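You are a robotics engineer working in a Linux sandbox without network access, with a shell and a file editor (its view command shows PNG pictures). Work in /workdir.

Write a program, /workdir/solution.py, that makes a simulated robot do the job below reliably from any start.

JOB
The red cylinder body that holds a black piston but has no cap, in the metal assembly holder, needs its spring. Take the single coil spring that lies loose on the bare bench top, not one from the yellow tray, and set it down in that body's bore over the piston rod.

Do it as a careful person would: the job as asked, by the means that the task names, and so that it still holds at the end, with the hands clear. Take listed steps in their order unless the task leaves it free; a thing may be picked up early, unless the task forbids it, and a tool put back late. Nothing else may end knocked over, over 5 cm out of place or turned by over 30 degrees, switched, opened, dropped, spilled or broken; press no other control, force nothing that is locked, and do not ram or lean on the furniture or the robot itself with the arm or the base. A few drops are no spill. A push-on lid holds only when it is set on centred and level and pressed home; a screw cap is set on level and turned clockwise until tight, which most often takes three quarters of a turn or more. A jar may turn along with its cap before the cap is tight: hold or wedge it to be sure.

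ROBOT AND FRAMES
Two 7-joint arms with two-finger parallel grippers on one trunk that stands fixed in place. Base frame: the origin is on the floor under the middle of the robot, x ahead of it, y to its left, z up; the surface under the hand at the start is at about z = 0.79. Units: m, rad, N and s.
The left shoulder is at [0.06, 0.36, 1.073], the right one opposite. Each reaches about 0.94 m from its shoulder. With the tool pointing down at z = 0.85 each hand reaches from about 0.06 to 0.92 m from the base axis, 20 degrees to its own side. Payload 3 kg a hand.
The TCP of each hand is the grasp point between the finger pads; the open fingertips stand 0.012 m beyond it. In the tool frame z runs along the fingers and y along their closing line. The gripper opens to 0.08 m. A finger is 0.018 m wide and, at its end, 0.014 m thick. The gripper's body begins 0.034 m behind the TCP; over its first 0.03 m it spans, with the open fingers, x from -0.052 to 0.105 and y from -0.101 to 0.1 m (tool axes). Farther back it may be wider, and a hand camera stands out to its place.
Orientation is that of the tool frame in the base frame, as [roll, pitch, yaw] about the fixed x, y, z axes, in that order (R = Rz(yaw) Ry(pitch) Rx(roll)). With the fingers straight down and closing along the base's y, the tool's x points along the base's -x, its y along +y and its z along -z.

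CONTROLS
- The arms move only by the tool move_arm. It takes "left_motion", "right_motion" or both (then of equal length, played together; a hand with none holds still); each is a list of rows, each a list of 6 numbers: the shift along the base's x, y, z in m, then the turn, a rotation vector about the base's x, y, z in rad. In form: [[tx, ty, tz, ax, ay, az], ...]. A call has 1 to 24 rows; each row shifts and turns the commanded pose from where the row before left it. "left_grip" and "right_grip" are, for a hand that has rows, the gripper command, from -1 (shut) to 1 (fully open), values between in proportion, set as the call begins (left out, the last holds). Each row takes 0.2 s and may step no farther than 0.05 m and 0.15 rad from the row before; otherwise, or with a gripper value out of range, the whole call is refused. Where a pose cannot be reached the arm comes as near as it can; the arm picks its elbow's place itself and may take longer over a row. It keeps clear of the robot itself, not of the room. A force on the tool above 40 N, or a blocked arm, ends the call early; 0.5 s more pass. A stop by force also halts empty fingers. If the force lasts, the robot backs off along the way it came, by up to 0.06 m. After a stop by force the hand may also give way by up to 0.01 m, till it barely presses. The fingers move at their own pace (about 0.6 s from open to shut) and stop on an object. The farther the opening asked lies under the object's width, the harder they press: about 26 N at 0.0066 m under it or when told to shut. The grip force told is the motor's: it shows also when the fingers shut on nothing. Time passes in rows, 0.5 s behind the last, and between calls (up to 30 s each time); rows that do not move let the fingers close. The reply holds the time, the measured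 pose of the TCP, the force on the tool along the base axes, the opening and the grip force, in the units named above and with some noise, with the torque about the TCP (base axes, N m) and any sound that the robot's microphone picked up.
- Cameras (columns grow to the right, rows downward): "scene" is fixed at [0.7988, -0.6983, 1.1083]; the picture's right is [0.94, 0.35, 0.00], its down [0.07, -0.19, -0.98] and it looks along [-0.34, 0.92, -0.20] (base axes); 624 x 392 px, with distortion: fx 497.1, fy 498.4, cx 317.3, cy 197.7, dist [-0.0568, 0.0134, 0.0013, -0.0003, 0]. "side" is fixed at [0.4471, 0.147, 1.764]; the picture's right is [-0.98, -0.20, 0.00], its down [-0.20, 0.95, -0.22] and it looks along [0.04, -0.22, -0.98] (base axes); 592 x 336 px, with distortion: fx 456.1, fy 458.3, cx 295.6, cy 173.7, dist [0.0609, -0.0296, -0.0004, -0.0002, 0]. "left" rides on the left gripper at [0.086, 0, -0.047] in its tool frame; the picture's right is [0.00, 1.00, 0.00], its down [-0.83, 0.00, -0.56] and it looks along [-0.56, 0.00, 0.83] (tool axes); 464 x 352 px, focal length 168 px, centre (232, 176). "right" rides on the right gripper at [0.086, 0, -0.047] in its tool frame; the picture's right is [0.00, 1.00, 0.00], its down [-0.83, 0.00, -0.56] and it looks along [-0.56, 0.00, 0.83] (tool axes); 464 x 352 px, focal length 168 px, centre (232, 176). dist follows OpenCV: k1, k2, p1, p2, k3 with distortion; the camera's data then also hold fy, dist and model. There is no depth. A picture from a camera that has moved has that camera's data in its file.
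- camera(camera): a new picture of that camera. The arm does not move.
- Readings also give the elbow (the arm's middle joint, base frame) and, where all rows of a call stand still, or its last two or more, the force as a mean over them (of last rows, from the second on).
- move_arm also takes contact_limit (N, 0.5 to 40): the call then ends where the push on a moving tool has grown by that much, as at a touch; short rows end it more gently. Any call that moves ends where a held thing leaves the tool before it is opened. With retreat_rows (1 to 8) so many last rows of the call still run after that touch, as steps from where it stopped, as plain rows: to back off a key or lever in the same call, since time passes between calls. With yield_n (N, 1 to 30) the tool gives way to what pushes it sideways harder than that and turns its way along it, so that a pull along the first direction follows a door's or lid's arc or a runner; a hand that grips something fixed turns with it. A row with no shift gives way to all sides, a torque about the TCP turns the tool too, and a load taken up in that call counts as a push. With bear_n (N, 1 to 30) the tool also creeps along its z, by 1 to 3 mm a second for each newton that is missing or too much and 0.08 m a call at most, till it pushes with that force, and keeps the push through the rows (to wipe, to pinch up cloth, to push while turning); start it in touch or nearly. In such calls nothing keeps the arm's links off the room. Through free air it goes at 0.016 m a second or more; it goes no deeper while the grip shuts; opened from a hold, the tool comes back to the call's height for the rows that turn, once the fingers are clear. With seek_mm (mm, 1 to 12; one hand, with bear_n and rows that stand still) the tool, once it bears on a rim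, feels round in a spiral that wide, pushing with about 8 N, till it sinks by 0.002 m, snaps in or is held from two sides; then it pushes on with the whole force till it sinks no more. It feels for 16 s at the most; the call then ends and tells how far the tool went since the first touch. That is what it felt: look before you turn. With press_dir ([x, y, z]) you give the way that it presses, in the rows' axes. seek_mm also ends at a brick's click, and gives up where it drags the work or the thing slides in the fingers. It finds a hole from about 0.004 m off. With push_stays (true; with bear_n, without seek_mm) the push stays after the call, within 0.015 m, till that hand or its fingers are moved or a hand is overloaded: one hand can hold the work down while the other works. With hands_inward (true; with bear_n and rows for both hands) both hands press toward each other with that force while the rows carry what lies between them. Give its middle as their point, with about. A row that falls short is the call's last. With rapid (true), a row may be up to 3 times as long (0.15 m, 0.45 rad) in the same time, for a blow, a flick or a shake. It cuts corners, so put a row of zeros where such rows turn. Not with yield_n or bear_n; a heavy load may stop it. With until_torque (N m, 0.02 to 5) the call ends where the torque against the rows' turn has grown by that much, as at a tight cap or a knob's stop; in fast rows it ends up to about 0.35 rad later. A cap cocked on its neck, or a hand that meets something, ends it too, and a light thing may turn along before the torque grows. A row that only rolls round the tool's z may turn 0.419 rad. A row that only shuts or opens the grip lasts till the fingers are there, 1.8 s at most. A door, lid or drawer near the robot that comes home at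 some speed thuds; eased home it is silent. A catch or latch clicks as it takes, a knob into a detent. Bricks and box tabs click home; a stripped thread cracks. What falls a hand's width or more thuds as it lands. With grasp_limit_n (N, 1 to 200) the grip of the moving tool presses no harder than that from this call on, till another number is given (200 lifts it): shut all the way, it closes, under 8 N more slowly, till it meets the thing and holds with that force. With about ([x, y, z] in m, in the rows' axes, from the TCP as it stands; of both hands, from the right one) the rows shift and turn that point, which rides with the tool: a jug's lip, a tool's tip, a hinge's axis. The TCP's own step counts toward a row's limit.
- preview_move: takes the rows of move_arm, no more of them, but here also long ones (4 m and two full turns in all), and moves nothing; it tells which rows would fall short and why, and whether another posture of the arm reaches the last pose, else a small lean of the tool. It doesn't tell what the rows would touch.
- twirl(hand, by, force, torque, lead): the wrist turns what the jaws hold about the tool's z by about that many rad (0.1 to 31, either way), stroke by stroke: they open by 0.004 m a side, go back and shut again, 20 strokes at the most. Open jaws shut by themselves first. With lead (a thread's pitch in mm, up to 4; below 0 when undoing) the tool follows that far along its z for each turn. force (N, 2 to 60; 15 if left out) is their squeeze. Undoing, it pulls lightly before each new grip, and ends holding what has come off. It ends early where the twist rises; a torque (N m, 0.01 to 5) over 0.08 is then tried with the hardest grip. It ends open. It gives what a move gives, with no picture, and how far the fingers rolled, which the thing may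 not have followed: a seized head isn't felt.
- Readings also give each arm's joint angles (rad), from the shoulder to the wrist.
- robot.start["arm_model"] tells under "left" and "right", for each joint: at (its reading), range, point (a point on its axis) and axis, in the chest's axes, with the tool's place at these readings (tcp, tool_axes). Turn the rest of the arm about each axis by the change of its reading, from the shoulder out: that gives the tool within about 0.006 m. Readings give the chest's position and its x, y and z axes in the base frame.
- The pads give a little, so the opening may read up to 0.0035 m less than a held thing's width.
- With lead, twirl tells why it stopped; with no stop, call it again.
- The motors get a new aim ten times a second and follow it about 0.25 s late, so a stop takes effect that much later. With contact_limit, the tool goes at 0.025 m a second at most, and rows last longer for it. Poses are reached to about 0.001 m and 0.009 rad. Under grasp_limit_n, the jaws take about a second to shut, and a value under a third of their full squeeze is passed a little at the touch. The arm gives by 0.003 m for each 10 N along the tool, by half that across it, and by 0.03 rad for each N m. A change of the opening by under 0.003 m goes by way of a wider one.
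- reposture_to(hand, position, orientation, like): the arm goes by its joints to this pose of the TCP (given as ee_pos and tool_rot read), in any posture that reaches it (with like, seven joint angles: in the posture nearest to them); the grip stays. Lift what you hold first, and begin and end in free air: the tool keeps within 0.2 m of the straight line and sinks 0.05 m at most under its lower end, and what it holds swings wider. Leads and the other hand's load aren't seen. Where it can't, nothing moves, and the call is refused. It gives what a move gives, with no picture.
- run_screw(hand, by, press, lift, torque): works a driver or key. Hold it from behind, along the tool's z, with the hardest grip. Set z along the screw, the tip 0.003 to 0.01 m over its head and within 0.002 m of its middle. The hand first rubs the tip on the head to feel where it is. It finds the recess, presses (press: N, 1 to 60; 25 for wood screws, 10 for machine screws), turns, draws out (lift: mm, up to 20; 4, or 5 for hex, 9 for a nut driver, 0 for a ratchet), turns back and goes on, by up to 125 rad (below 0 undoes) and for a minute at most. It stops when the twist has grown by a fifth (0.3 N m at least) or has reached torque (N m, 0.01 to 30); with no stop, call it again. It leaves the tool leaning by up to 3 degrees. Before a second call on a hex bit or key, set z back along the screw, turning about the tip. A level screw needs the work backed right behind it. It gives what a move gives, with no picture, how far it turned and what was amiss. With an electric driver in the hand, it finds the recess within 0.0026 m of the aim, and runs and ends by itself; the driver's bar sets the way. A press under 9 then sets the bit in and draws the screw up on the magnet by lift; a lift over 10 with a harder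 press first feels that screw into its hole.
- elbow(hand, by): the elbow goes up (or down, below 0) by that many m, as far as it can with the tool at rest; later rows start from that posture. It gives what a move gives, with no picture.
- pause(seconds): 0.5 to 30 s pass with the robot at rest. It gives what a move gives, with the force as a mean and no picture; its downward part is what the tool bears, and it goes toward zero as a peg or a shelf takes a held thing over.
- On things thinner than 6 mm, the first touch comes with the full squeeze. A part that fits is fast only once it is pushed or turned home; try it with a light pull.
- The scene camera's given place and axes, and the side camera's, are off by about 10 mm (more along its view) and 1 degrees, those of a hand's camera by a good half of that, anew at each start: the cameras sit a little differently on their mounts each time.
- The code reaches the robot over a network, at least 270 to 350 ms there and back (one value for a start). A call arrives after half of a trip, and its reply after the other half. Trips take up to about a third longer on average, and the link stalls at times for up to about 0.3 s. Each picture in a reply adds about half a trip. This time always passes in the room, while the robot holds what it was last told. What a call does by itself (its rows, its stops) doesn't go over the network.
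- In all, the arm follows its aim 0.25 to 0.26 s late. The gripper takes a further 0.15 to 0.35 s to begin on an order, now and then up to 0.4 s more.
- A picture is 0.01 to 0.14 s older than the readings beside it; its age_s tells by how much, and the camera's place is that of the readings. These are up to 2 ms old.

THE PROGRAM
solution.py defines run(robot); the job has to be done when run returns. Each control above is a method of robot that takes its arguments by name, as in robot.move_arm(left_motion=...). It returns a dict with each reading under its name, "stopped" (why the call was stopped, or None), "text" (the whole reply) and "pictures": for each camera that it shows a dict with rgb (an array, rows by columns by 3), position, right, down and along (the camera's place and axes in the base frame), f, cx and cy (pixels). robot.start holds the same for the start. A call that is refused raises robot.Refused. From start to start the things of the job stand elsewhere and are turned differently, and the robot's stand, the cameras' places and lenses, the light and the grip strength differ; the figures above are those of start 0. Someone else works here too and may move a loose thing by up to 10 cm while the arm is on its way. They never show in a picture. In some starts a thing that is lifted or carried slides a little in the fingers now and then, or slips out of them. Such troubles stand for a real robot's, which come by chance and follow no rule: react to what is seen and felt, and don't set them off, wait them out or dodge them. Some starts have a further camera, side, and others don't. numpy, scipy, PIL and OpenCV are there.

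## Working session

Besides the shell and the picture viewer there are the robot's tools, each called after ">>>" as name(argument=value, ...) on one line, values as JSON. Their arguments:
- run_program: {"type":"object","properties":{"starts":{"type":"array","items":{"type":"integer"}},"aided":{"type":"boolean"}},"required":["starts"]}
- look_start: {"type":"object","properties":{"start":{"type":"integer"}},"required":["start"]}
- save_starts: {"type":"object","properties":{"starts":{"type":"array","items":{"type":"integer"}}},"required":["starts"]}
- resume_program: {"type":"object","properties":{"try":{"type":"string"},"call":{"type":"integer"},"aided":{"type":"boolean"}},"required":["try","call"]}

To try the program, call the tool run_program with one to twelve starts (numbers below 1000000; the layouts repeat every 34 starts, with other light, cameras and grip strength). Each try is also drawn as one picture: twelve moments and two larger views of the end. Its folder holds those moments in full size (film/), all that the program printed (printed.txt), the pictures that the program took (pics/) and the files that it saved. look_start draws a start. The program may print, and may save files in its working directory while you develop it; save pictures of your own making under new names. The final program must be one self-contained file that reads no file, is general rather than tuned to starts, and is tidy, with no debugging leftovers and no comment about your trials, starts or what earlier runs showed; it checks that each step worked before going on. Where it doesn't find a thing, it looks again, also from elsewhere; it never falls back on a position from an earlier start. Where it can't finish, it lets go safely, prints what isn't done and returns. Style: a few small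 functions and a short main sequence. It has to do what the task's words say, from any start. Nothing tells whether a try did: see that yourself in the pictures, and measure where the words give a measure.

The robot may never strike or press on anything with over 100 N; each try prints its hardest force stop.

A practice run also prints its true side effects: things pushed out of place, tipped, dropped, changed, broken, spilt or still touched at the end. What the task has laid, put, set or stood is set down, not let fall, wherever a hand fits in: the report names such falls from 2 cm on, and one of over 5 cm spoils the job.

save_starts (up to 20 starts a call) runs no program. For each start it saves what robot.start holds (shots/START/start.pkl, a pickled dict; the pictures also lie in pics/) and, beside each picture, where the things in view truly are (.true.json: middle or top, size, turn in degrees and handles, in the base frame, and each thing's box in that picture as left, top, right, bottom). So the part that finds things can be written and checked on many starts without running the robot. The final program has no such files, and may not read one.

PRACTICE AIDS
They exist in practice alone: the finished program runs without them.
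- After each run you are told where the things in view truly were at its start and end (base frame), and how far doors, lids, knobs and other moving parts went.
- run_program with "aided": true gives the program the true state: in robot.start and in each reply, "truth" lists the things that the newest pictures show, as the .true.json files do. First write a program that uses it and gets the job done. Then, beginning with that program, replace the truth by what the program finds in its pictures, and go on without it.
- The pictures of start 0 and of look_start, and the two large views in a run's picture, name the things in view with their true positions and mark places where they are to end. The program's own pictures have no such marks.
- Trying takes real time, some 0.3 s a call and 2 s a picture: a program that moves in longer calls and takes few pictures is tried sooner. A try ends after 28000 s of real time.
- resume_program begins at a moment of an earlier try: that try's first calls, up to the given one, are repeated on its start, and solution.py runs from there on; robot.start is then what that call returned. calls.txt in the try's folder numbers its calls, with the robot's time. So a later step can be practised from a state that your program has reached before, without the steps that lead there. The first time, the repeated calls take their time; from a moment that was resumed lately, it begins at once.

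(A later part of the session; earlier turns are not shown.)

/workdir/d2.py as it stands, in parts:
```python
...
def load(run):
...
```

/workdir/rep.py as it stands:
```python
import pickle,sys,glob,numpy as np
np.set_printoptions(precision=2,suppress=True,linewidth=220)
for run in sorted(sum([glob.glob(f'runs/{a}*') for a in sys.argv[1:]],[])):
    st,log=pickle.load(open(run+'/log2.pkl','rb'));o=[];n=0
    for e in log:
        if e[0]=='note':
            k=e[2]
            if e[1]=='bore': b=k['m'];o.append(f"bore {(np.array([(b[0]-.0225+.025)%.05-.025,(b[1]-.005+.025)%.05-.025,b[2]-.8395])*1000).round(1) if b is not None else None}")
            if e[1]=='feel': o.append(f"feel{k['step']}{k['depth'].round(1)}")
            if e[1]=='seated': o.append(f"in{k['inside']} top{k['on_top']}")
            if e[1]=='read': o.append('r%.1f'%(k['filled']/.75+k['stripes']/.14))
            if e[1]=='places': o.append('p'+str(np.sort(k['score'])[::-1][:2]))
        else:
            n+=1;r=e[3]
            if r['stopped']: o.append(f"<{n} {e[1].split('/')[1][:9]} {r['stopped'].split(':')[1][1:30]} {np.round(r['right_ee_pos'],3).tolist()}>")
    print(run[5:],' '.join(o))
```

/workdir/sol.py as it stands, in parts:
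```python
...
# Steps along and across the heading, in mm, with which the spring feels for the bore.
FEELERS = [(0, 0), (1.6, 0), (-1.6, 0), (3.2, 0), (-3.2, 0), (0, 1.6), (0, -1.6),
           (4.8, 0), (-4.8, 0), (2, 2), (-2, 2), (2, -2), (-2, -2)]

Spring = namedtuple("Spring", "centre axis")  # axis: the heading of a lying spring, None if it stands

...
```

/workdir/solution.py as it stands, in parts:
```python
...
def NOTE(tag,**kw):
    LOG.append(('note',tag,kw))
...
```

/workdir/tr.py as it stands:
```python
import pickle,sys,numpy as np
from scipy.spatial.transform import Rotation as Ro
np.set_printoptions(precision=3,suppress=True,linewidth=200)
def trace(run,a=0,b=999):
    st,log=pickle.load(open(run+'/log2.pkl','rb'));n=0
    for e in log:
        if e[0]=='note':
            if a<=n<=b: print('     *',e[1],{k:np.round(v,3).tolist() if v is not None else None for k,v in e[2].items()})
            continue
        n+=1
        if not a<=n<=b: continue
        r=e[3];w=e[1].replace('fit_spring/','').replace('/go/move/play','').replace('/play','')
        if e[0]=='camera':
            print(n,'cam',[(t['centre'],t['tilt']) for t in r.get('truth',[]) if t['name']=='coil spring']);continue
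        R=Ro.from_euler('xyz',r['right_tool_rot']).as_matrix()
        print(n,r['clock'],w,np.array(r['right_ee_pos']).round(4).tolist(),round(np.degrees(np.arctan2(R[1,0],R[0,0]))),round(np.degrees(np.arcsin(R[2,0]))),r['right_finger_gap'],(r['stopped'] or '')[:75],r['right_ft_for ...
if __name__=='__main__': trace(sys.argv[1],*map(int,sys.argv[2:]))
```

>>> run_program(starts=[45,41,59], aided=true)

```text
start 45: the program ran to its end; ended at 149 s after 88 calls; force stops 0; side effects: none; picture: runs/025_start45/film.png
truly, at the start (base frame, m): coil spring middle [0.468, -0.14, 0.798], turned -33.0 degrees; holder body bore top [0.772, -0.045, 0.82], turned -90.0 degrees; wide-bore cylinder body middle [0.631, 0.318, 0.972], turned 10.0 degrees; workpiece pallet middle [0.684, 0.35, 0.947], turned -90.0 degrees; workpiece pallet middle [0.858, 0.35, 0.947], turned -90.0 degrees; cap feed button middle [0.54, -0.545, 0.84], slid to -0.0 (shut 0.0, open 0.004); right clamp knob middle [0.87, 0.192, 0.805], turned to 0.0 degrees (shut 0.0, open 90.0); left clamp knob middle [0.863, 0.243, 0.805], turned to 0.0 degrees (shut 0.0, open 90.0); belt switch middle [0.603, -0.545, 0.849], turned to 0.0 degrees (shut -50.0, open 50.0); wide-bore cylinder body middle [0.772, -0.045, 0.829], turned -75.0 degrees; wide piston middle [0.773, -0.045, 0.831], turned -90.0 degrees; spring feed button middle [0.54, -0.597, 0.84], slid to -0.0 (shut 0.0, open 0.004); air valve middle [0.603, -0.609, 0.849], turned to 90.0 degrees (shut 0.0, open 90.0); fallen cylinder cap middle [0.666, -0.112, 0.795], turned -70.0 degrees; test button middle [0.54, -0.649, 0.84], slid to -0.0 (shut 0.0, open 0.004); spring shuttle middle [0.805, -0.264, 0.81], slid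 to 0.0 (shut 0.0, open 0.069)
truly, at the end (base frame, m): coil spring middle [0.773, -0.044, 0.832], turned -4.0 degrees; holder body bore top [0.772, -0.045, 0.82], turned -90.0 degrees; cap feed button middle [0.54, -0.545, 0.84], slid to -0.0 (shut 0.0, open 0.004); belt switch middle [0.603, -0.545, 0.849], turned to 0.0 degrees (shut -50.0, open 50.0); spring feed button middle [0.54, -0.597, 0.84], slid to -0.0 (shut 0.0, open 0.004); air valve middle [0.603, -0.609, 0.849], turned to 90.0 degrees (shut 0.0, open 90.0); wide-bore cylinder body middle [0.631, 0.318, 0.972], turned 10.0 degrees; fallen cylinder cap middle [0.666, -0.112, 0.795], turned -70.0 degrees; test button middle [0.54, -0.649, 0.84], slid to -0.0 (shut 0.0, open 0.004); spring shuttle middle [0.805, -0.264, 0.81], slid to 0.0 (shut 0.0, open 0.069); main switch middle [0.603, -0.673, 0.849], turned to 90.0 degrees (shut 0.0, open 90.0); workpiece pallet middle [0.684, 0.35, 0.947], turned -90.0 degrees
truly, parts that move: cap feed button slides from 0 (shut) to 4 (open) mm: -0 at the start, -0 to -0 on the way, -0 at the end; right clamp knob turns from 0 (shut) to 90 (open) degrees: 0 at the start, 0 to 0 on the way, 0 at the end; left clamp knob turns from 0 (shut) to 90 (open) degrees: 0 at the start, 0 to 0 on the way, 0 at the end; belt switch turns from -50 (shut) to 50 (open) degrees: 0 at the start, 0 to 0 on the way, 0 at the end; spring feed button slides from 0 (shut) to 4 (open) mm: -0 at the start, -0 to -0 on the way, -0 at the end; air valve turns from 0 (shut) to 90 (open) degrees: 90 at the start, 90 to 90 on the way, 90 at the end; test button slides from 0 (shut) to 4 (open) mm: -0 at the start, -0 to -0 on the way, -0 at the end; spring shuttle slides from 0 (shut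) to 69 (open) mm: 0 at the start, 0 to 0 on the way, 0 at the end
offset 0
Starting over: dropped
Done: the spring sits in the bore, over the piston rod.

start 41: the program ran to its end; ended at 151 s after 81 calls; force stops 0; side effects: none; picture: runs/025_start41/film.png
truly, at the start (base frame, m): coil spring middle [0.389, -0.038, 0.798], turned 72.0 degrees; holder body bore top [0.822, -0.095, 0.82], turned -90.0 degrees; wide-bore cylinder body middle [0.681, 0.268, 0.972], turned 10.0 degrees; workpiece pallet middle [0.734, 0.3, 0.947], turned -90.0 degrees; cap feed button middle [0.59, -0.595, 0.84], slid to -0.0 (shut 0.0, open 0.004); belt switch middle [0.653, -0.595, 0.849], turned to 0.0 degrees (shut -50.0, open 50.0); workpiece pallet middle [0.908, 0.3, 0.947], turned -90.0 degrees; spring feed button middle [0.59, -0.647, 0.84], slid to -0.0 (shut 0.0, open 0.004); air valve middle [0.653, -0.659, 0.849], turned to 90.0 degrees (shut 0.0, open 90.0); fallen cylinder cap middle [0.716, -0.162, 0.795], turned -70.0 degrees; test button middle [0.59, -0.699, 0.84], slid to -0.0 (shut 0.0, open 0.004); spring shuttle middle [0.855, -0.314, 0.81], slid to 0.0 (shut 0.0, open 0.069); left clamp knob middle [0.913, 0.193, 0.805], turned to 0.0 degrees (shut 0.0, open 90.0); main switch middle [0.653, -0.723, 0.849], turned to 90.0 degrees (shut 0.0, open 90.0); right clamp knob middle [0.92, 0.142, 0.805], turned to 0.0 degrees (shut 0.0, open 90.0); wide-bore cylinder body middle [0.822, -0.095, 0.829], turned -75.0 degrees
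truly, at the end (base frame, m): coil spring middle [0.822, -0.094, 0.832], turned 88.0 degrees; holder body bore top [0.822, -0.095, 0.82], turned -90.0 degrees; cap feed button middle [0.59, -0.595, 0.84], slid to -0.0 (shut 0.0, open 0.004); belt switch middle [0.653, -0.595, 0.849], turned to 0.0 degrees (shut -50.0, open 50.0); spring feed button middle [0.59, -0.647, 0.84], slid to -0.0 (shut 0.0, open 0.004); air valve middle [0.653, -0.659, 0.849], turned to 90.0 degrees (shut 0.0, open 90.0); fallen cylinder cap middle [0.716, -0.162, 0.795], turned -70.0 degrees; test button middle [0.59, -0.699, 0.84], slid to -0.0 (shut 0.0, open 0.004); spring shuttle middle [0.855, -0.314, 0.81], slid to 0.0 (shut 0.0, open 0.069); main switch middle [0.653, -0.723, 0.849], turned to 90.0 degrees (shut 0.0, open 90.0); reset button middle [0.59, -0.751, 0.84], slid to -0.0 (shut 0.0, open 0.004)
truly, parts that move: cap feed button slides from 0 (shut) to 4 (open) mm: -0 at the start, -0 to -0 on the way, -0 at the end; belt switch turns from -50 (shut) to 50 (open) degrees: 0 at the start, 0 to 0 on the way, 0 at the end; spring feed button slides from 0 (shut) to 4 (open) mm: -0 at the start, -0 to -0 on the way, -0 at the end; air valve turns from 0 (shut) to 90 (open) degrees: 90 at the start, 90 to 90 on the way, 90 at the end; test button slides from 0 (shut) to 4 (open) mm: -0 at the start, -0 to -0 on the way, -0 at the end; spring shuttle slides from 0 (shut) to 69 (open) mm: 0 at the start, 0 to 0 on the way, 0 at the end; left clamp knob turns from 0 (shut) to 90 (open) degrees: 0 at the start, 0 to 0 on the way, 0 at the end; main switch turns from 0 (shut) to 90 (open) degrees: 90 at the start, 90 to 90 on the way, 90 at the end
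offset 0.004
Starting over: dropped
Done: the spring sits in the bore, over the piston rod.

start 59: the program ran to its end; ended at 275 s after 181 calls; force stops 0; side effects: none; picture: runs/025_start59/film.png
truly, at the start (base frame, m): coil spring middle [0.559, -0.329, 0.798], turned -112.0 degrees; holder body bore top [0.872, -0.045, 0.82], turned -90.0 degrees; wide-bore cylinder body middle [0.731, 0.318, 0.972], turned 10.0 degrees; cap feed button middle [0.64, -0.545, 0.84], slid to -0.0 (shut 0.0, open 0.004); fallen cylinder cap middle [0.766, -0.112, 0.795], turned -70.0 degrees; workpiece pallet middle [0.785, 0.35, 0.947], turned -90.0 degrees; spring feed button middle [0.64, -0.597, 0.84], slid to -0.0 (shut 0.0, open 0.004); belt switch middle [0.703, -0.545, 0.849], turned to 0.0 degrees (shut -50.0, open 50.0); wide-bore cylinder body middle [0.872, -0.045, 0.829], turned -75.0 degrees; wide piston middle [0.872, -0.045, 0.831], turned -90.0 degrees
truly, at the end (base frame, m): coil spring middle [0.873, -0.045, 0.832], turned -119.0 degrees; holder body bore top [0.873, -0.044, 0.82], turned -90.0 degrees; cap feed button middle [0.64, -0.545, 0.84], slid to -0.0 (shut 0.0, open 0.004); spring feed button middle [0.64, -0.597, 0.84], slid to -0.0 (shut 0.0, open 0.004); belt switch middle [0.703, -0.545, 0.849], turned to 0.0 degrees (shut -50.0, open 50.0)
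truly, parts that move: cap feed button slides from 0 (shut) to 4 (open) mm: -0 at the start, -0 to -0 on the way, -0 at the end; spring feed button slides from 0 (shut) to 4 (open) mm: -0 at the start, -0 to -0 on the way, -0 at the end; belt switch turns from -50 (shut) to 50 (open) degrees: 0 at the start, 0 to 0 on the way, 0 at the end; spring shuttle slides from 0 (shut) to 69 (open) mm: 0 at the start, 0 to 0 on the way, 0 at the end; right clamp knob turns from 0 (shut) to 90 (open) degrees: 0 at the start, 0 to 0 on the way, 0 at the end; left clamp knob turns from 0 (shut) to 90 (open) degrees: 0 at the start, 0 to 0 on the way, 0 at the end; cap pusher slides from 0 (shut) to 70 (open) mm: 0 at the start, 0 to 0 on the way, 0 at the end; air valve turns from 0 (shut) to 90 (open) degrees: 90 at the start, 90 to 90 on the way, 90 at the end
Starting over: the spring left the fingers
Starting over: the spring did not go into the bore
Done: the spring sits in the bore, over the piston rod.
```

```bash
cd /workdir; python rep.py 025 | cut -c1-1500; python tr.py runs/025_start59 36 80 | cut -c1-200
```

```text
025_start41 bore [-0.5  0.1  0.9] p[0.57 0.2 ] p[0.54] r0.7 p[0.56] r0.4 p[0.19] p[] p[0.22] p[] p[] p[0.21] p[0.21] in[0.24 0.4  0.48] top[-0.01 -0.    0.03]
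025_start45 bore [-0.3  0.5  0.1] p[0.51] p[0.5] r0.7 p[0.51] r0.7 p[] p[] p[] p[] p[0.18] p[] p[0.19] in[0.24 0.38 0.44] top[0.02 0.01 0.03]
025_start59 bore [-0.3  0.9  0.8] p[0.59 0.2 ] p[0.34 0.33] p[0.55 0.19] p[0.47] r0.9 p[0.49] r0.6 p[0.51] r0.6 <47 bring_int the held thing left the tool; [0.542, -0.089, 0.841]> p[0.57 0.19] p[0.52] r0.6 p[0.49] r1.0 <74 bring_int the force on the tool changed [0.872, -0.044, 0.862]> feel(0, 0)[-0.1 -0.1  0.9] <80 bring_int the force on the tool changed [0.874, -0.044, 0.862]> feel(1.6, 0)[-1.8 -0.5  0.8] <84 bring_int the force on the tool changed [0.871, -0.043, 0.862]> feel(-1.6, 0)[ 1.3 -1.   0.6] <88 bring_int the force on the tool changed [0.875, -0.042, 0.862]> feel(3.2, 0)[-3.1 -1.8  0.6] <93 bring_int the force on the tool changed [0.869, -0.045, 0.862]> feel(-3.2, 0)[3.3 1.  0.6] <98 bring_int the force on the tool changed [0.871, -0.043, 0.862]> feel(0, 1.6)[ 1.1 -0.8  0.4] <103 bring_int the force on the tool changed [0.873, -0.045, 0.862]> feel(0, -1.6)[-1.   1.   0.7] <108 bring_int the force on the tool changed [0.877, -0.042, 0.862]> feel(4.8, 0)[-4.8 -1.6  0.5] <115 bring_int the force on the tool changed [0.869, -0.045, 0.866]> feel(-4.8, 0)[ 3.6  1.2 -3. ] <119 bring_int the force on the tool changed [0.874, -0.042, 0.865]> feel(2, 2)[-1.5 -2.  -2.8] <124 bring_int the force on the tool changed [0.87, -0.043, 0.862]> feel(-2, 2)[ 2.3 -1.   0.6] <129 bring_int the force on the tool changed [0.875, -0.045, 0.862]> feel(2, -2)[-2.5  1.   0.8] <134 bring_int the force on the tool changed [0.871, -0.048, 0.862]> feel(-2, -2)[1.3 3.4 0.4] <142 free_hand the for
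36 60.4 find_spring/inspect/look_from/travel [0.4541, -0.2986, 0.8362] -40 28 0.0359  
37 cam [([0.494, -0.328, 0.798], 0)]
     * places {'at': [[0.492, -0.326, 0.799]], 'score': [0.49]}
     * read {'ring': [0.494, -0.328, 0.799], 'blob': [0.492, -0.326, 0.799], 'filled': 0.26100000739097595, 'stripes': 0.032999999821186066}
38 62.0 find_spring/inspect/look_from/travel [0.4543, -0.2984, 0.8363] -40 28 0.0359  
39 cam [([0.494, -0.328, 0.798], 0)]
     * places {'at': [[0.49, -0.328, 0.799]], 'score': [0.508]}
     * read {'ring': [0.494, -0.327, 0.799], 'blob': [0.49, -0.328, 0.799], 'filled': 0.28299999237060547, 'stripes': 0.03799999877810478}
40 63.8 pick_up/grasp/travel [0.493, -0.3277, 0.8514] -40 28 0.0359  
41 65.4 pick_up/grasp/lower [0.4941, -0.3265, 0.8321] -40 28 0.0359  
42 66.6 pick_up/grasp/lower [0.4939, -0.3276, 0.822] -40 28 0.0359  
43 67.8 pick_up/grasp/lower [0.494, -0.3272, 0.8165] -40 28 0.0359  
44 69.1 pick_up/grasp/lower [0.4944, -0.328, 0.8127] -40 28 0.0359  
45 71.3 pick_up/grasp/grip [0.4944, -0.3281, 0.8127] -40 28 0.0165  
46 72.6 bring_into_bore/carry_low [0.4944, -0.3282, 0.8415] -40 28 0.0165  
47 76.2 bring_into_bore/carry_low [0.5425, -0.089, 0.8408] 11 28 0.0003 stopped in row 14 (right hand): the held thing left the tool; the commanded [-0.2, -0.7, -0.1]
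48 77.6 free_hand/rest/move [0.5408, -0.0903, 0.9401] 11 28 0.0003  
49 79.5 free_hand/rest/move [0.5502, -0.151, 1.099] 11 28 0.0003  
50 84.9 free_hand/rest [0.4271, -0.3262, 1.0788] 180 0 0.0003  
51 86.3 free_hand/grip [0.4271, -0.3262, 1.0787] 180 0 0.0358  
52 92.0 find_spring/look_from/travel [0.43, -0.1384, 1.0212] -26 9 0.0358  
53 93.6 find_spring/look_from/travel [0.4299, -0.1073, 1.0114] 0 10 0.0358  
54 cam [([0.522, -0.173, 0.798], 0)]
     * places {'at': [[0.52, -0.172, 0.799], [0.598, -0.135, 0.799]], 'score': [0.566, 0.189]}
55 95.8 find_spring/inspect/look_from/travel [0.4702, -0.1739, 0.9391] 0 28 0.0358  
56 97.2 find_spring/inspect/look_from/travel [0.4706, -0.1759, 0.8356] 0 28 0.0358  
57 cam [([0.522, -0.173, 0.798], 0)]
     * places {'at': [[0.524, -0.173, 0.799]], 'score': [0.523]}
     * read {'ring': [0.521, -0.173, 0.799], 'blob': [0.524, -0.173, 0.799], 'filled': 0.30300000309944153, 'stripes': 0.03099999949336052}
58 98.9 find_spring/inspect/look_from/travel [0.4721, -0.176, 0.8358] 0 28 0.0358  
59 cam [([0.522, -0.173, 0.798], 0)]
     * places {'at': [[0.52, -0.173, 0.799]], 'score': [0.492]}
     * read {'ring': [0.522, -0.173, 0.799], 'blob': [0.52, -0.173, 0.799], 'filled': 0.40799999237060547, 'stripes': 0.057999998331069946}
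60 100.7 pick_up/grasp/travel [0.5231, -0.1726, 0.8528] 0 28 0.0358  
61 102.3 pick_up/grasp/lower [0.5214, -0.1735, 0.8324] 0 28 0.0358  
62 103.5 pick_up/grasp/lower [0.5214, -0.173, 0.822] 0 28 0.0358  
63 104.8 pick_up/grasp/lower [0.5209, -0.172, 0.8159] 0 28 0.0358  
64 106.0 pick_up/grasp/lower [0.5215, -0.1731, 0.8131] 0 28 0.0358  
65 108.4 pick_up/grasp/grip [0.5214, -0.1732, 0.8131] 0 28 0.0163  
66 109.6 bring_into_bore/bring_into_bore/carry_low [0.5212, -0.1732, 0.8403] 0 28 0.0163  
67 111.9 bring_into_bore/bring_into_bore/carry_low [0.5524, -0.0431, 0.8426] 21 28 0.0163  
68 113.1 bring_into_bore/bring_into_bore [0.5516, -0.0446, 0.9] 21 28 0.0163  
69 116.0 bring_into_bore/bring_into_bore [0.8737, -0.0443, 0.8837] 21 28 0.0163  
70 117.3 bring_into_bore/bring_into_bore/lower [0.8724, -0.0418, 0.8721] 21 28 0.0163  
71 118.5 bring_into_bore/bring_into_bore/lower [0.8719, -0.0438, 0.8715] 21 28 0.0163  
72 119.7 bring_into_bore/bring_into_bore/lower [0.8717, -0.0438, 0.8655] 21 28 0.0163  
73 120.9 bring_into_bore/bring_into_bore/lower [0.8728, -0.0441, 0.8621] 21 28 0.0163  
74 122.7 bring_into_bore/bring_into_bore/lower [0.8723, -0.044, 0.8617] 21 28 0.0163 stopped in row 2 (right hand): the force on the tool changed by as much as  [0.4, 0.1, 0.0]
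     * feel {'step': [0, 0], 'depth': [-0.095, -0.061, 0.901]}
75 123.7 bring_into_bore/bring_into_bore [0.8726, -0.0438, 0.8642] 21 28 0.0163  
76 124.9 bring_into_bore/bring_into_bore/lower [0.8728, -0.0442, 0.8642] 21 28 0.0163  
77 126.1 bring_into_bore/bring_into_bore/lower [0.8735, -0.0444, 0.8645] 21 28 0.0163  
78 127.3 bring_into_bore/bring_into_bore/lower [0.8736, -0.0434, 0.8648] 21 28 0.0163  
79 128.6 bring_into_bore/bring_into_bore/lower [0.8738, -0.0434, 0.8617] 21 28 0.0163  
80 130.0 bring_into_bore/bring_into_bore/lower [0.874, -0.0436, 0.8618] 21 28 0.0163 stopped in row 2 (right hand): the force on the tool changed by as much as  [-0.2, -0.9, 1.2]
     * feel {'step': [1.6, 0.0], 'depth': [-1.795, -0.461, 0.801]}
```

```bash
cd /workdir; cat t19.py; python t19.py runs/025_start59 | cut -c1-170 | sed -n 1,200p | awk 'NR<22 || NR%4==0'; python tr.py runs/025_start59 135 181 | cut -c1-200 | grep -v "lower \[" | tail -42
```

```text
import pickle,glob,numpy as np,sys
for run in sys.argv[1:]:
    st,log=pickle.load(open(run+'/log2.pkl','rb'));n=0
    print(run)
    for e in log:
        if e[0]=='note': continue
        n+=1;r=e[3]
        if e[0]!='camera' and .01<r['right_finger_gap']<.03:
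            t=[t for t in r.get('truth',[]) if t['name']=='coil spring']
            print(n,r['clock'],r['right_ee_pos'],r['right_finger_gap'],r['right_finger_force'],list(r['pictures']),t[0]['centre'] if t else None,t[0]['tilt'] if t else None)
runs/025_start59
45 71.3 [0.4944, -0.3281, 0.8127] 0.0165 20.7 [] [0.494, -0.328, 0.799] 0
46 72.6 [0.4944, -0.3282, 0.8415] 0.0165 19.9 [] [0.494, -0.328, 0.827] 0
65 108.4 [0.5214, -0.1732, 0.8131] 0.0163 20.1 [] [0.522, -0.173, 0.799] 0
66 109.6 [0.5212, -0.1732, 0.8403] 0.0163 20.2 [] [0.522, -0.173, 0.826] 0
67 111.9 [0.5524, -0.0431, 0.8426] 0.0163 20.5 [] [0.553, -0.043, 0.828] 0
68 113.1 [0.5516, -0.0446, 0.9] 0.0163 20.0 [] [0.552, -0.044, 0.886] 1
69 116.0 [0.8737, -0.0443, 0.8837] 0.0163 19.7 [] [0.875, -0.044, 0.869] 0
70 117.3 [0.8724, -0.0418, 0.8721] 0.0163 20.6 [] [0.873, -0.041, 0.857] 0
71 118.5 [0.8719, -0.0438, 0.8715] 0.0163 20.0 [] [0.873, -0.043, 0.857] 0
72 119.7 [0.8717, -0.0438, 0.8655] 0.0163 19.9 [] [0.873, -0.043, 0.851] 0
73 120.9 [0.8728, -0.0441, 0.8621] 0.0163 20.2 [] [0.874, -0.044, 0.847] 0
74 122.7 [0.8723, -0.044, 0.8617] 0.0163 20.6 [] [0.874, -0.043, 0.847] 3
75 123.7 [0.8726, -0.0438, 0.8642] 0.0163 19.8 [] [0.874, -0.043, 0.85] 3
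76 124.9 [0.8728, -0.0442, 0.8642] 0.0163 20.0 [] [0.874, -0.044, 0.85] 3
77 126.1 [0.8735, -0.0444, 0.8645] 0.0163 19.9 [] [0.875, -0.044, 0.85] 3
78 127.3 [0.8736, -0.0434, 0.8648] 0.0163 20.3 [] [0.875, -0.043, 0.85] 3
79 128.6 [0.8738, -0.0434, 0.8617] 0.0163 19.6 [] [0.875, -0.043, 0.847] 3
80 130.0 [0.874, -0.0436, 0.8618] 0.0163 20.3 [] [0.875, -0.043, 0.847] 3
81 131.0 [0.8737, -0.0435, 0.8651] 0.0163 20.3 [] [0.875, -0.043, 0.851] 3
82 132.3 [0.872, -0.0448, 0.8646] 0.0163 20.1 [] [0.873, -0.044, 0.85] 3
85 136.2 [0.8705, -0.0436, 0.8648] 0.0163 19.7 [] [0.872, -0.043, 0.85] 2
89 141.2 [0.8751, -0.0429, 0.8655] 0.0163 20.4 [] [0.876, -0.042, 0.851] 2
93 146.3 [0.8689, -0.0451, 0.862] 0.0163 20.4 [] [0.87, -0.045, 0.848] 0
97 151.0 [0.872, -0.0422, 0.8651] 0.0163 20.0 [] [0.873, -0.042, 0.851] 0
101 156.2 [0.8719, -0.0452, 0.8641] 0.0163 20.7 [] [0.873, -0.045, 0.849] 0
105 161.2 [0.8759, -0.0422, 0.8653] 0.0163 20.5 [] [0.877, -0.042, 0.851] 0
109 166.2 [0.8767, -0.0427, 0.865] 0.0163 20.3 [] [0.878, -0.042, 0.85] 0
113 171.2 [0.8674, -0.0464, 0.8657] 0.0163 20.1 [] [0.868, -0.046, 0.851] 0
117 175.9 [0.8711, -0.0422, 0.8684] 0.0163 20.3 [] [0.872, -0.042, 0.854] 0
121 180.9 [0.87, -0.0429, 0.8682] 0.0163 20.2 [] [0.871, -0.043, 0.854] 1
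125 186.0 [0.8708, -0.0431, 0.8644] 0.0163 20.4 [] [0.872, -0.043, 0.85] 0
129 191.2 [0.8747, -0.0451, 0.8618] 0.0163 19.8 [] [0.876, -0.045, 0.847] 0
133 195.9 [0.8707, -0.0466, 0.8651] 0.0163 20.6 [] [0.872, -0.046, 0.851] 0
137 203.7 [0.482, -0.0459, 0.939] 0.0161 19.6 [] [0.482, -0.048, 0.921] 4
141 208.2 [0.4819, -0.0435, 0.8215] 0.0161 19.5 [] [0.482, -0.045, 0.804] 3
164 246.3 [0.5534, -0.0442, 0.8419] 0.0164 20.0 [] [0.554, -0.044, 0.829] 1
168 252.8 [0.8723, -0.0435, 0.8636] 0.0167 20.3 [] [0.873, -0.043, 0.85] 0
140 207.1 free_hand/put_down/carry_low [0.4827, -0.0435, 0.8407] -90 28 0.0161  
141 208.2 free_hand/put_down [0.4819, -0.0435, 0.8215] -90 28 0.0161  
142 209.9 free_hand/put_down/move [0.4827, -0.0443, 0.8161] -90 28 0.0161 stopped in row 5 (right hand): the force on the tool changed by as much as  [-1.0, -0.5, -0.3]
143 211.4 free_hand/put_down/let_go/grip [0.4827, -0.0443, 0.8162] -90 28 0.0362  
144 213.2 free_hand/put_down/let_go [0.4812, -0.0442, 0.8563] -90 28 0.0362  
145 214.6 free_hand/rest/move [0.4803, -0.044, 0.9408] -90 28 0.0362  
146 216.7 free_hand/rest/move [0.5504, -0.1495, 1.0992] -90 28 0.0362  
147 219.0 free_hand/rest [0.4273, -0.3265, 1.0787] 180 0 0.0362  
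148 220.0 free_hand/grip [0.4272, -0.3264, 1.0788] 180 0 0.0362  
149 225.7 find_spring/look_from/travel [0.4289, -0.1386, 1.0212] -26 9 0.0362  
150 227.3 find_spring/look_from/travel [0.4295, -0.1082, 1.0114] 0 10 0.0362  
151 cam [([0.482, -0.047, 0.798], 0)]
     * places {'at': [[0.483, -0.045, 0.799], [0.598, -0.135, 0.799]], 'score': [0.459, 0.211]}
152 229.4 find_spring/inspect/look_from/travel [0.4334, -0.0454, 0.9406] 0 28 0.0362  
153 230.8 find_spring/inspect/look_from/travel [0.4331, -0.0478, 0.8346] 0 28 0.0362  
154 cam [([0.482, -0.047, 0.798], 0)]
     * places {'at': [[0.482, -0.048, 0.799]], 'score': [0.491]}
     * read {'ring': [0.482, -0.047, 0.799], 'blob': [0.482, -0.048, 0.799], 'filled': 0.3529999852180481, 'stripes': 0.012000000104308128}
155 232.4 find_spring/inspect/look_from/travel [0.433, -0.0502, 0.8358] 0 28 0.0362  
156 cam [([0.482, -0.047, 0.798], 0)]
     * places {'at': [[0.483, -0.046, 0.799]], 'score': [0.54]}
     * read {'ring': [0.482, -0.047, 0.799], 'blob': [0.483, -0.046, 0.799], 'filled': 0.367000013589859, 'stripes': 0.05700000002980232}
157 234.1 pick_up/grasp/travel [0.4827, -0.0473, 0.8512] 0 28 0.0362  
162 243.3 pick_up/grasp/grip [0.4823, -0.0467, 0.8119] 0 28 0.0164  
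163 244.5 bring_into_bore/bring_into_bore/carry_low [0.4813, -0.0467, 0.8405] 0 28 0.0164  
164 246.3 bring_into_bore/bring_into_bore/carry_low [0.5534, -0.0442, 0.8419] 21 28 0.0164  
165 247.6 bring_into_bore/bring_into_bore [0.5528, -0.0451, 0.903] 21 28 0.0164  
166 250.3 bring_into_bore/bring_into_bore [0.873, -0.0434, 0.8799] 21 28 0.0167  
     * feel {'step': [0, 0], 'depth': [0.168, -0.498, 3.701]}
170 255.7 let_go/grip [0.8721, -0.0435, 0.8577] 21 28 0.0357  
171 257.5 let_go [0.8719, -0.044, 0.8987] 21 28 0.0357  
172 258.7 check_seated/bore_views/look_from/travel [0.8683, -0.0491, 0.9055] 22 28 0.0357  
173 cam [([0.873, -0.045, 0.832], 0)]
174 260.6 check_seated/bore_views/look_from/travel [0.8272, -0.0645, 0.9051] 21 28 0.0357  
175 cam [([0.873, -0.045, 0.832], 0)]
176 262.4 check_seated/bore_views/look_from/travel [0.7857, -0.0816, 0.9056] 21 28 0.0357  
177 cam [([0.873, -0.045, 0.832], 0)]
     * seated {'inside': [0.20100000500679016, 0.3140000104904175, 0.43299999833106995], 'on_top': [-0.02500000037252903, 0.010999999940395355, 0.03099999949336052]}
178 264.7 free_hand/rest/move [0.7856, -0.082, 0.9423] 21 28 0.0357  
179 267.3 free_hand/rest/move [0.5523, -0.1461, 1.0989] 21 28 0.0357  
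180 273.8 free_hand/rest [0.4276, -0.3258, 1.0789] -180 0 0.0357  
181 274.8 free_hand/grip [0.4276, -0.3258, 1.0789] -180 0 0.0357  
```

```bash
cd /workdir; cat > t22.py <<'E'
import pickle,glob,numpy as np,sys
np.set_printoptions(precision=1,suppress=True,linewidth=200)
def g(r,n):
    t=[t for t in r.get('truth',[]) if t['name']==n];return t
for run in sorted(sum([glob.glob(f'runs/{a}*') for a in sys.argv[1:]],[])):
    try: st,log=pickle.load(open(run+'/log2.pkl','rb'))
    except Exception: continue
    seg=[];feels=[]
    def flush():
        if not feels: return
        off=np.array([np.array(g(r,'coil spring')[0]['centre'])-r['right_ee_pos'] for r in seg if g(r,'coil spring')])
        if not len(off): return
        o=np.median(off,0);B=np.array([g(r,'holder body bore')[0]['top'] for r in seg if g(r,'holder body bore')])
        b=B.mean(0) if len(B) else np.array(feels[0][0]['right_ee_pos']);nom=np.array([round((b[0]-.0225)/.05)*.05+.0225,round((b[1]-.005)/.05)*.05+.005,.8395])
        print(run[5:],'off',off.mean(0)*1000,'body',(b-nom)[:2]*1000,' '.join(('IN' if d[2]>1.3 else 'x')+str(((np.array(r['right_ee_pos'])+off.mean(0)-nom)[:2]*1000)) for r,d in feels))
    last=None
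    for e in log:
        if e[0]=='note':
            if e[1]=='feel': feels.append((last,e[2]['depth']))
            continue
        last=e[3]
        if 'bring_into_bore' in e[1] and e[0]=='move_arm':
            if e[3]['right_ee_pos'][0]>.7 and e[3]['right_finger_gap']>.01: seg.append(e[3])
        elif seg: flush();seg=[];feels=[]
E
python t22.py 015 016 017 021 025
```

```text
015_start24 off [  1.2   0.7 -18.9] body [-0.1  0.4] IN[1.  1.2]
015_start24 off [  3.1   1.4 -16.4] body [0.4 0.7] x[2.5 2.9] x[3.6 2.7] x[1.8 1.8] x[5.6 3.7] IN[-0.9  0.9]
015_start24 off [  1.4   0.4 -15.8] body [-0.5  0. ] x[1.9 0.9] x[2.9 1.4] IN[-0.5  0.3]
015_start24 off [  1.5   0.7 -18.3] body [-0.5  0.1] x[2.  0.3] x[4.  2.7] x[0.8 1.5] x[5.7 3.4] x[-0.1  0. ] IN[1.3 2.4]
015_start26 off [ -0.9  -0.3 -21.3] body [0.3 0.3] x[ 0.1 -1. ] IN[1.5 0.3]
015_start28 off [  1.3   0.5 -16.3] body [-0.3  0. ] x[2.2 1.1] IN[2.9 1.3]
015_start28 off [  2.7   1.2 -16.9] body [0.5 0. ] x[3.4 2.3] x[4.6 2.3] IN[2.6 0.7]
015_start28 off [  4.7   1.9 -15.1] body [ 0.5 -0. ] x[4.9 2.4] x[6.6 2.7] x[3.4 1.7] x[8.1 3.7] IN[1.5 0.5]
015_start28 off [ -2.2  -0.9 -17. ] body [0.5 0. ] x[-1.4 -0.7] IN[-0.4 -0. ]
015_start29 off [  2.1   0.8 -18.4] body [-0.2  0.8] x[1.2 2.8] x[3.8 2.6] IN[0.2 1.8]
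015_start29 off [  4.    1.4 -16.7] body [-0.3  0.3] x[4.9 1.7] x[6.  2.8] IN[2.2 1.8]
015_start29 off [  3.3   1.2 -16.9] body [0.2 0.8] x[3.5 3.1] x[5.5 2.5] IN[2.  1.5]
015_start29 off [ -1.6  -0.6 -15.1] body [0.2 1. ] x[-2.3 -0.5] IN[-0.4  0.7]
016_start32 off [  1.6   0.6 -13. ] body [-0.5  0. ] IN[-0.6 -0.2]
016_start33 off [  0.5   0.4 -11.7] body [0.5 0. ] IN[0.3 0.1]
016_start36 off [ -0.2  -0.1 -13.9] body [0.1 0. ] x[-1.6  1.1] IN[0.8 1.2]
016_start40 off [  0.2   0.  -13. ] body [-0.5  0. ] IN[ 0.8 -0.6]
016_start43 off [ 1.6  0.6 -9.7] body [0. 0.] x[0.9 0.4] x[1.7 1.2] x[-1.3  0.6] x[3.8 1. ] x[-1.9 -0.7] x[-0.7  1.6] x[ 1.3 -1.7] x[4.9 2.8] x[-4.  -1.3] x[2.3 2.9] x[-2.3  1.3] x[ 3.1 -0.4] x[-1.  -2.3]
016_start43 off [ -0.7  -0.3 -11.6] body [-0.5  0. ] IN[-0.7  0.2]
016_start46 off [ -0.    0.2 -13.6] body [-0.5  0. ] IN[0.5 0.9]
016_start49 off [  0.5   0.2 -13.1] body [-0.1  0.4] IN[1.3 0.8]
016_start51 off [  0.7   0.4 -12.6] body [0.1 0.6] x[-0.9  1.7] x[1.7 2.4] IN[-0.8  0.5]
016_start55 off [  1.1   0.4 -12. ] body [-0.5  0. ] IN[ 0.4 -0.6]
016_start56 off [  0.3   0.  -12. ] body [-0.3  0. ] IN[ 0.3 -0.1]
016_start57 off [  1.4   0.3 -14.6] body [-0.5  0. ] IN[1.2 0.2]
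016_start65 off [  0.4   0.3 -14.2] body [-0.5  0. ] IN[ 0.5 -0.7]
017_start48 off [ -0.8  -0.2 -14.5] body [-0.4  0. ] IN[-0.6  0. ]
017_start63 off [  0.9   0.4 -14.1] body [-0.5  0. ] IN[0.9 1.1]
017_start67 off [  0.3   0.  -14.4] body [0.5 0. ] IN[0.6 1.7]
021_start37 off [  1.3   0.6 -13.6] body [-0.5  0. ] IN[1.2 0.2]
021_start45 off [ -0.   -0.3 -13.6] body [-0.5  0. ] IN[0.5 0.7]
021_start53 off [ -0.6  -0.3 -16.1] body [-0.5  0. ] IN[-1.6 -0.6]
021_start59 off [  0.4   0.2 -12. ] body [-0.4  0. ] IN[0.7 1.1]
021_start61 off [  1.    0.4 -13.1] body [-0.   0.5] x[0.9 1.8] x[2.7 1.2] IN[-0.3  0.3]
025_start59 off [  1.1   0.3 -14.6] body [0.4 0.9] x[0.9 1.3] x[2.6 1.7] x[-0.5  2.2] x[3.9 3. ] x[-2.5  0.2] x[-0.3  2. ] x[1.8 0.2] x[5.6 2.8] x[-2.8  0. ] x[2.3 3.2] x[-1.5  2.2] x[3.3 0.2] x[-0.5 -2.2]
025_start59 off [  0.5   0.5 -13.3] body [0.5 1. ] IN[0.2 2. ]
```

```bash
cd /workdir; python - <<'E'
s=open('sol.py').read()
a=s.index('FEELERS = [');b=s.index('Spring = namedtuple')
s=s[:a]+'''FEELERS = [(0, 0), (1.6, 0), (-1.6, 0), (0, 1.6), (0, -1.6), (3.2, 0), (-3.2, 0), (1, 1), (-1, -1), (1, -1), (-1, 1),
           (4.8, 0), (-4.8, 0), (2.6, 1.4), (-2.6, -1.4), (2.6, -1.4), (-2.6, 1.4), (0, 0)]

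'''+s[b:]
open('sol.py','w').write(s)
E
cat > mkfinal.sh <<'E'
grep -v '^ *NOTE(' sol.py > solution.py
E
sh mkfinal.sh; grep -c NOTE solution.py; awk 'length>120' solution.py; python -m pyflakes solution.py 2>&1 | head; python - <<'E'
import re,ast
s=open('/workdir/solution.py').read();t=ast.parse(s)
names=[n.id for n in ast.walk(t) if isinstance(n,ast.Name) and isinstance(n.ctx,ast.Load)]+[n.attr for n in ast.walk(t) if isinstance(n,ast.Attribute)]
defs=[n.id for n in ast.walk(t) if isinstance(n,ast.Name) and isinstance(n.ctx,ast.Store)]+[n.name for n in ast.walk(t) if isinstance(n,(ast.FunctionDef,ast.ClassDef))]+[a.asname or a.name for n in ast.walk(t) if isinstance(n,(ast.Import,ast.ImportFrom)) for a in n.names]
print('unused',set(defs)-set(names))
E
sed -n '/^# -* the hand/,$p' solution.py
```

```text
0
python3.13: No module named pyflakes
unused {'__init__', 'run', '_'}
# ---------------------------------------------------------------- the hand

class Hand:
    """The right hand: its readings, its moves and its camera."""

    def __init__(self, robot):
        self.robot = robot
        self.mount, self.camera_seat = np.zeros((3, 3)), None
        self.note(robot.start)

    def note(self, reply):
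        roll, pitch, yaw = reply["right_tool_rot"]
        self.heading = (yaw - LEAST_HEADING) % (2 * np.pi) + LEAST_HEADING
        self.lean, self.roll = -pitch, roll % (2 * np.pi) - np.pi
        self.tcp, self.tool = np.array(reply["right_ee_pos"]), attitude(self.heading, self.lean, self.roll)
        self.holds = 13 * MM < reply["right_finger_gap"] < 25 * MM

    def play(self, rows, **options):
        """Run rows; False if they were stopped."""
        for first in range(0, len(rows), 24):
            reply = self.robot.move_arm(right_motion=np.asarray(rows[first:first + 24], float).tolist(), **options)
            self.note(reply)
            if reply["stopped"]:
                return False
        return True

    def move(self, point, heading=None, lean=None, step=0.04, **options):
        """Go straight to a point, and to a heading and lean if given; False if the move was stopped."""
        start = np.array([self.heading, self.lean, self.roll])
        goal = start * [1, 1, 0] if heading is None else np.array([heading, lean, 0])
        count = int(np.ceil(max(1, norm(point - self.tcp) / step, norm(goal - start) / 0.115)))
        tools = [attitude(*angles) for angles in np.linspace(start, goal, count + 1)]
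        turns = [Rotation.from_matrix(new @ old.T).as_rotvec() for old, new in zip(tools, tools[1:])]
        return self.play([[*(point - self.tcp) / count, *turn] for turn in turns], **options)

    def go(self, point, heading=None, lean=None, **options):
        """Move through free air, and make sure of getting there with what is held."""
        held = self.holds
        arrived = self.move(point, heading, lean, **options) and norm(point - self.tcp) < 0.015
        if held and not self.holds:
            raise Setback("the spring left the fingers")
        if not arrived:
            raise Setback("the hand was stopped on its way")

    def travel(self, point, heading, lean):
        """Go to a pose by way of the safe height, unless it is close by."""
        far = norm((point - self.tcp)[:2]) > 0.08 or abs(heading - self.heading) + abs(lean - self.lean) > 0.3
        if far and self.tcp[2] < SAFE_Z - 0.01:
            self.go(at_height(self.tcp, SAFE_Z))
        if far and point[2] < SAFE_Z:
            self.go(at_height(point, SAFE_Z), heading, lean)
        self.go(point, heading, lean)

    def lower(self, point, tolerance):
        """Sink to a point in short steps, keeping right over it, or as far as the first touch."""
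        for steps_left in range(20, 0, -1):
            miss = point - self.tcp
            if abs(miss[2]) < 0.8 * MM:
                break
            on_line = norm(miss[:2]) < max(tolerance, -0.1 * miss[2]) or steps_left < 7
            sink = max(miss[2], min(-6 * MM, miss[2] / 2)) if on_line else 0
            if not self.play([[*0.35 * miss[:2], sink / 2, 0, 0, 0]] * 2, contact_limit=TOUCH_FORCE):
                break

    def grip(self, opening):
        self.play([[0] * 6], right_grip=opening, grasp_limit_n=GRIP_FORCE)

    def let_go(self):
        self.grip(AJAR)
        self.go(self.tcp + 0.04 * UP, step=0.01)

    def rest(self):
        """Lift the hand clear and bring the arm back to its first posture, which unwinds its joints."""
        self.move(at_height(self.tcp, max(self.tcp[2], SAFE_Z)))
        self.move(HIGH_AND_FREE)
        first = self.robot.start
        with suppress(self.robot.Refused):
            self.note(self.robot.reposture_to(hand="right", position=first["right_ee_pos"],
                                              orientation=first["right_tool_rot"], like=first["right_joint angles"]))

    def look(self):
        picture = self.robot.camera(camera="right")["pictures"]["right"]
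        return View(picture, self.tcp, self.tool).corrected(self.mount)

    def look_from(self, place, heading, lean):
        """Take a picture with the camera straight over a place and the tool at that place's height."""
        self.travel(at_height(place - attitude(heading, lean) @ self.camera_seat, place[2]), heading, lean)
        return self.look()


# ---------------------------------------------------------------- the job

def park_left(robot):
    step = (LEFT_PARK - robot.start["left_ee_pos"]) / 16
    reply = robot.move_arm(left_motion=[[*step.tolist(), 0, 0, 0]] * 16)
    if norm(LEFT_PARK - reply["left_ee_pos"]) > 0.1:
        raise Unfinished("the left hand could not be taken out of the way")


def find_body(hand):
    """Look round the station, learn the camera's seat on the hand, and find the red body roughly."""
    views = []
    for poses in (OVERVIEWS, MORE_OVERVIEWS, OVERVIEWS[::-1]):
        for point, heading, lean in poses:
            hand.move(np.array(point), radians(heading), radians(lean))
            views.append(hand.look())
        mount = fit_mount(views)
        if mount is None:
            continue
        fixed = [copy(view).corrected(mount) for view in views]
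        body = spot_body(fixed)
        if body is not None:
            hand.mount = mount
            hand.camera_seat = np.mean([(view.place - view.tcp) @ view.tool for view in fixed], 0)
            return body
    raise Unfinished("the red body with the black piston was not found")


def bore_views(hand, bore):
    """Pictures of the body from beyond it, from above and from before it."""
    heading, above = bearing(bore), bore + (BODY_LOOK_HEIGHT - BORE_OVER_BENCH) * UP
    return [hand.look_from(above + shift * ahead(heading), heading, LEAN) for shift in (0.045, 0, -0.045)]


def measure_bore(hand, rough):
    for sideways in (0, 0.01, -0.01):
        with suppress(Setback):
            bore = fit_bore(bore_views(hand, rough + [0, sideways, 0]), rough)
            if bore is not None:
                return bore
        hand.rest()
    raise Unfinished("the body's bore could not be made out")


def finger_reach(heading):
    """How far the open fingers stand out from the grasp point toward the cable duct."""
    return 14 * MM * abs(np.cos(heading)) + 32 * MM * abs(np.sin(heading))


def pick_heading(centre, origin, headings=PICK_HEADINGS):
    """Of these headings, the one that the arm reaches well and that keeps the hand off the station."""
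    x, y = (centre - origin)[:2]
    cos, sin = np.cos(headings), np.sin(headings)
    wrist = centre - 0.175 * ahead(headings)
    hand_front = x + 0.1 * abs(sin) - np.minimum(0.03 * cos, 0.08 * cos)
    hand_left = y + 0.1 - np.minimum(0.03 * sin, 0.09 * sin)
    faults = [0.33 - norm((wrist - SHOULDER)[:, :2], axis=1), 0.2 - wrist[:, 0], 0.1 * (headings - bearing(centre)),
              3 * (hand_front - DUCT_X), 6 * (hand_left - CONVEYOR_Y), 10 * (x + finger_reach(headings) - DUCT_X)]
    return headings[(np.maximum(faults, 0).sum(0) + 0.003 * abs(headings - FORWARD)).argmin()]


def inspect(hand, origin, guess):
    """Look straight down on a place until the spring is seen at rest there, or None."""
    heading, before = pick_heading(guess, origin), None
    for _ in range(6):
        view = hand.look_from(at_height(guess, origin[2] + CLOSE_LOOK_HEIGHT), heading, LEAN)
        spring = read_spring(view, origin, guess)
        if spring is None:
            return None
        if before and (spring.axis is None) == (before.axis is None) and norm(spring.centre - before.centre) < 2 * MM:
            return spring._replace(centre=(spring.centre + before.centre) / 2)
        before = spring if norm((spring.centre - view.place)[:2]) < 6 * MM else None
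        guess = spring.centre
    return None


def find_spring(hand, origin):
    """Search the bare bench from several sides and check each likely place from close by."""
    points = grid(origin + [*(BARE_LOW + BARE_HIGH) / 2, SPRING_HALF], *(BARE_HIGH - BARE_LOW) / 2 + 0.02, MM)
    checked = []
    for place, heading, lean in BENCH_VIEWS:
        with suppress(Setback):
            view = hand.look_from(origin + place, radians(heading), radians(lean))
            guesses = [guess for guess in coil_places(view, origin, points, 0.18)
                       if all(norm(guess - spot) > 0.012 for spot in checked)]
            checked += guesses[:1]
            if guesses and (spring := inspect(hand, origin, guesses[0])):
                return spring
    return None


def grasp(hand, point, heading, lean):
    """Come down from above with the fingers ajar, and shut them on the spring."""
    hand.travel(point + 0.038 * UP, heading, lean)
    hand.lower(point, 1.2 * MM)
    if hand.tcp[2] > point[2] + 3.5 * MM:
        raise Setback("the fingers touched something on the way down to the spring")
    hand.grip(SHUT)
    if not hand.holds:
        raise Setback("the fingers did not catch the spring")


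def pick_up(hand, origin, centre, heading, lean, height):
    """Take the spring from the bench; gives the place of its foot in the tool's axes."""
    shy_of_duct = np.clip(centre[0] + finger_reach(heading) + 2 * MM - origin[0] - DUCT_X, 0, 7 * MM)
    grasp(hand, at_height(centre - [shy_of_duct, 0, 0], origin[2] + height), heading, lean)
    return (at_height(centre, origin[2]) - hand.tcp) @ hand.tool * [1, 0, 1]


def carry_low(hand, spot, heading, lean):
    """Take the held spring to a spot on the bare bench, low enough that it could not fall far."""
    hand.go(at_height(hand.tcp, spot[2] + CARRY_HEIGHT), step=0.02)
    hand.go(spot + CARRY_HEIGHT * UP, heading, lean, step=0.02)


def put_down(hand, origin, heading, lean):
    """Set the held spring on the clear middle of the bench and let go."""
    spot = origin + CLEAR_SPOT
    carry_low(hand, spot, heading, lean)
    hand.go(spot + 0.03 * UP)
    hand.move(spot + 0.016 * UP, step=2 * MM, contact_limit=2)
    hand.let_go()


def stand_up(hand, origin, spring):
    """Lay a lying spring out in the clear or, once it is there, tip it onto its end."""
    off_x, off_y = abs(spring.centre - origin - CLEAR_SPOT)[:2]
    if off_x < 0.025 and off_y < 0.05 and abs(np.sin(spring.axis - SIDEWAYS)) < 0.4:
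        heading = SIDEWAYS + np.arctan(np.tan(spring.axis - SIDEWAYS))
        pick_up(hand, origin, spring.centre + 4 * MM * ahead(heading), heading, LEAN_LOW, LYING_GRIP)
        put_down(hand, origin, SIDEWAYS, LEAN_HIGH)
    else:
        heading = pick_heading(spring.centre, origin, spring.axis + radians([270, 360, 450]))
        pick_up(hand, origin, spring.centre, heading, LEAN, LYING_GRIP)
        put_down(hand, origin, SIDEWAYS if abs(np.cos(heading - spring.axis)) > 0.5 else FORWARD, LEAN)


def bring_into_bore(hand, bore, foot):
    """Take the spring to the bore by the shortest way over the station, and feel its foot in."""
    heading = bearing(bore)
    mouth = bore - attitude(heading, LEAN) @ foot
    carry_low(hand, bore - BORE_OVER_BENCH * UP + BEFORE_DUCT, heading, LEAN)
    hand.go(at_height(hand.tcp, mouth[2] + 0.04))
    hand.go(mouth + 0.02 * UP, heading, LEAN)
    for along, across in FEELERS:
        aim = mouth + (along * ahead(heading) + across * ahead(heading + np.pi / 2)) * MM
        hand.lower(aim - 3.2 * MM * UP, 0.6 * MM)
        if not hand.holds:
            raise Setback("the spring left the fingers")
        if hand.tcp[2] < mouth[2] - 1.3 * MM:
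            return
        hand.go(hand.tcp + 3 * MM * UP)
    raise Setback("the spring did not go into the bore")


def check_seated(hand, bore):
    """Whether a ring of steel lies in the bore. A spring that is left on top of the body is taken off again."""
    inside, on_top = np.transpose([steel_seen(view, bore) for view in bore_views(hand, bore)])
    if np.median(on_top) > 0.17:
        grasp(hand, bore + 20 * MM * UP, bearing(bore), LEAN)
        raise Setback("the spring stayed on top of the body")
    return inside.min() > 0.08


def free_hand(hand, origin):
    """Put down whatever is held, bring the arm to rest and open the fingers."""
    for _ in range(3):
        if hand.holds:
            with suppress(Setback):
                hand.travel(origin + CLEAR_SPOT + CARRY_HEIGHT * UP, SIDEWAYS, LEAN)
                put_down(hand, origin, SIDEWAYS, LEAN)
        hand.rest()
        if not hand.holds:
            return hand.grip(AJAR)
    raise Unfinished("the spring could not be put down again")


def fit_spring(hand, bore):
    """Bring the spring from the bench into the bore, starting over where a step fails."""
    origin, vain_searches = bore - BORE_OVER_BENCH * UP, 0
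    for _ in range(12):
        try:
            spring = find_spring(hand, origin)
            if spring and spring.axis is not None:
                stand_up(hand, origin, spring)
                continue
            if spring:
                foot = pick_up(hand, origin, spring.centre, pick_heading(spring.centre, origin), LEAN, UPRIGHT_GRIP)
                bring_into_bore(hand, bore, foot)
                hand.let_go()
            if check_seated(hand, bore):
                return
            vain_searches += not spring
            if vain_searches == 2:
                raise Unfinished("the spring is neither on the bare bench nor in the bore")
        except Setback as setback:
            print("Starting over:", setback)
        finally:
            free_hand(hand, origin)
    raise Unfinished("the spring could not be brought into the bore")


def run(robot):
    hand = Hand(robot)
    try:
        park_left(robot)
        hand.grip(AJAR)
        bore = measure_bore(hand, find_body(hand))
        fit_spring(hand, bore)
        print("Done: the spring sits in the bore, over the piston rod.")
    except (Setback, Unfinished, robot.Refused) as reason:
        print("Not done: the spring is not set in the bore;", reason)
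```

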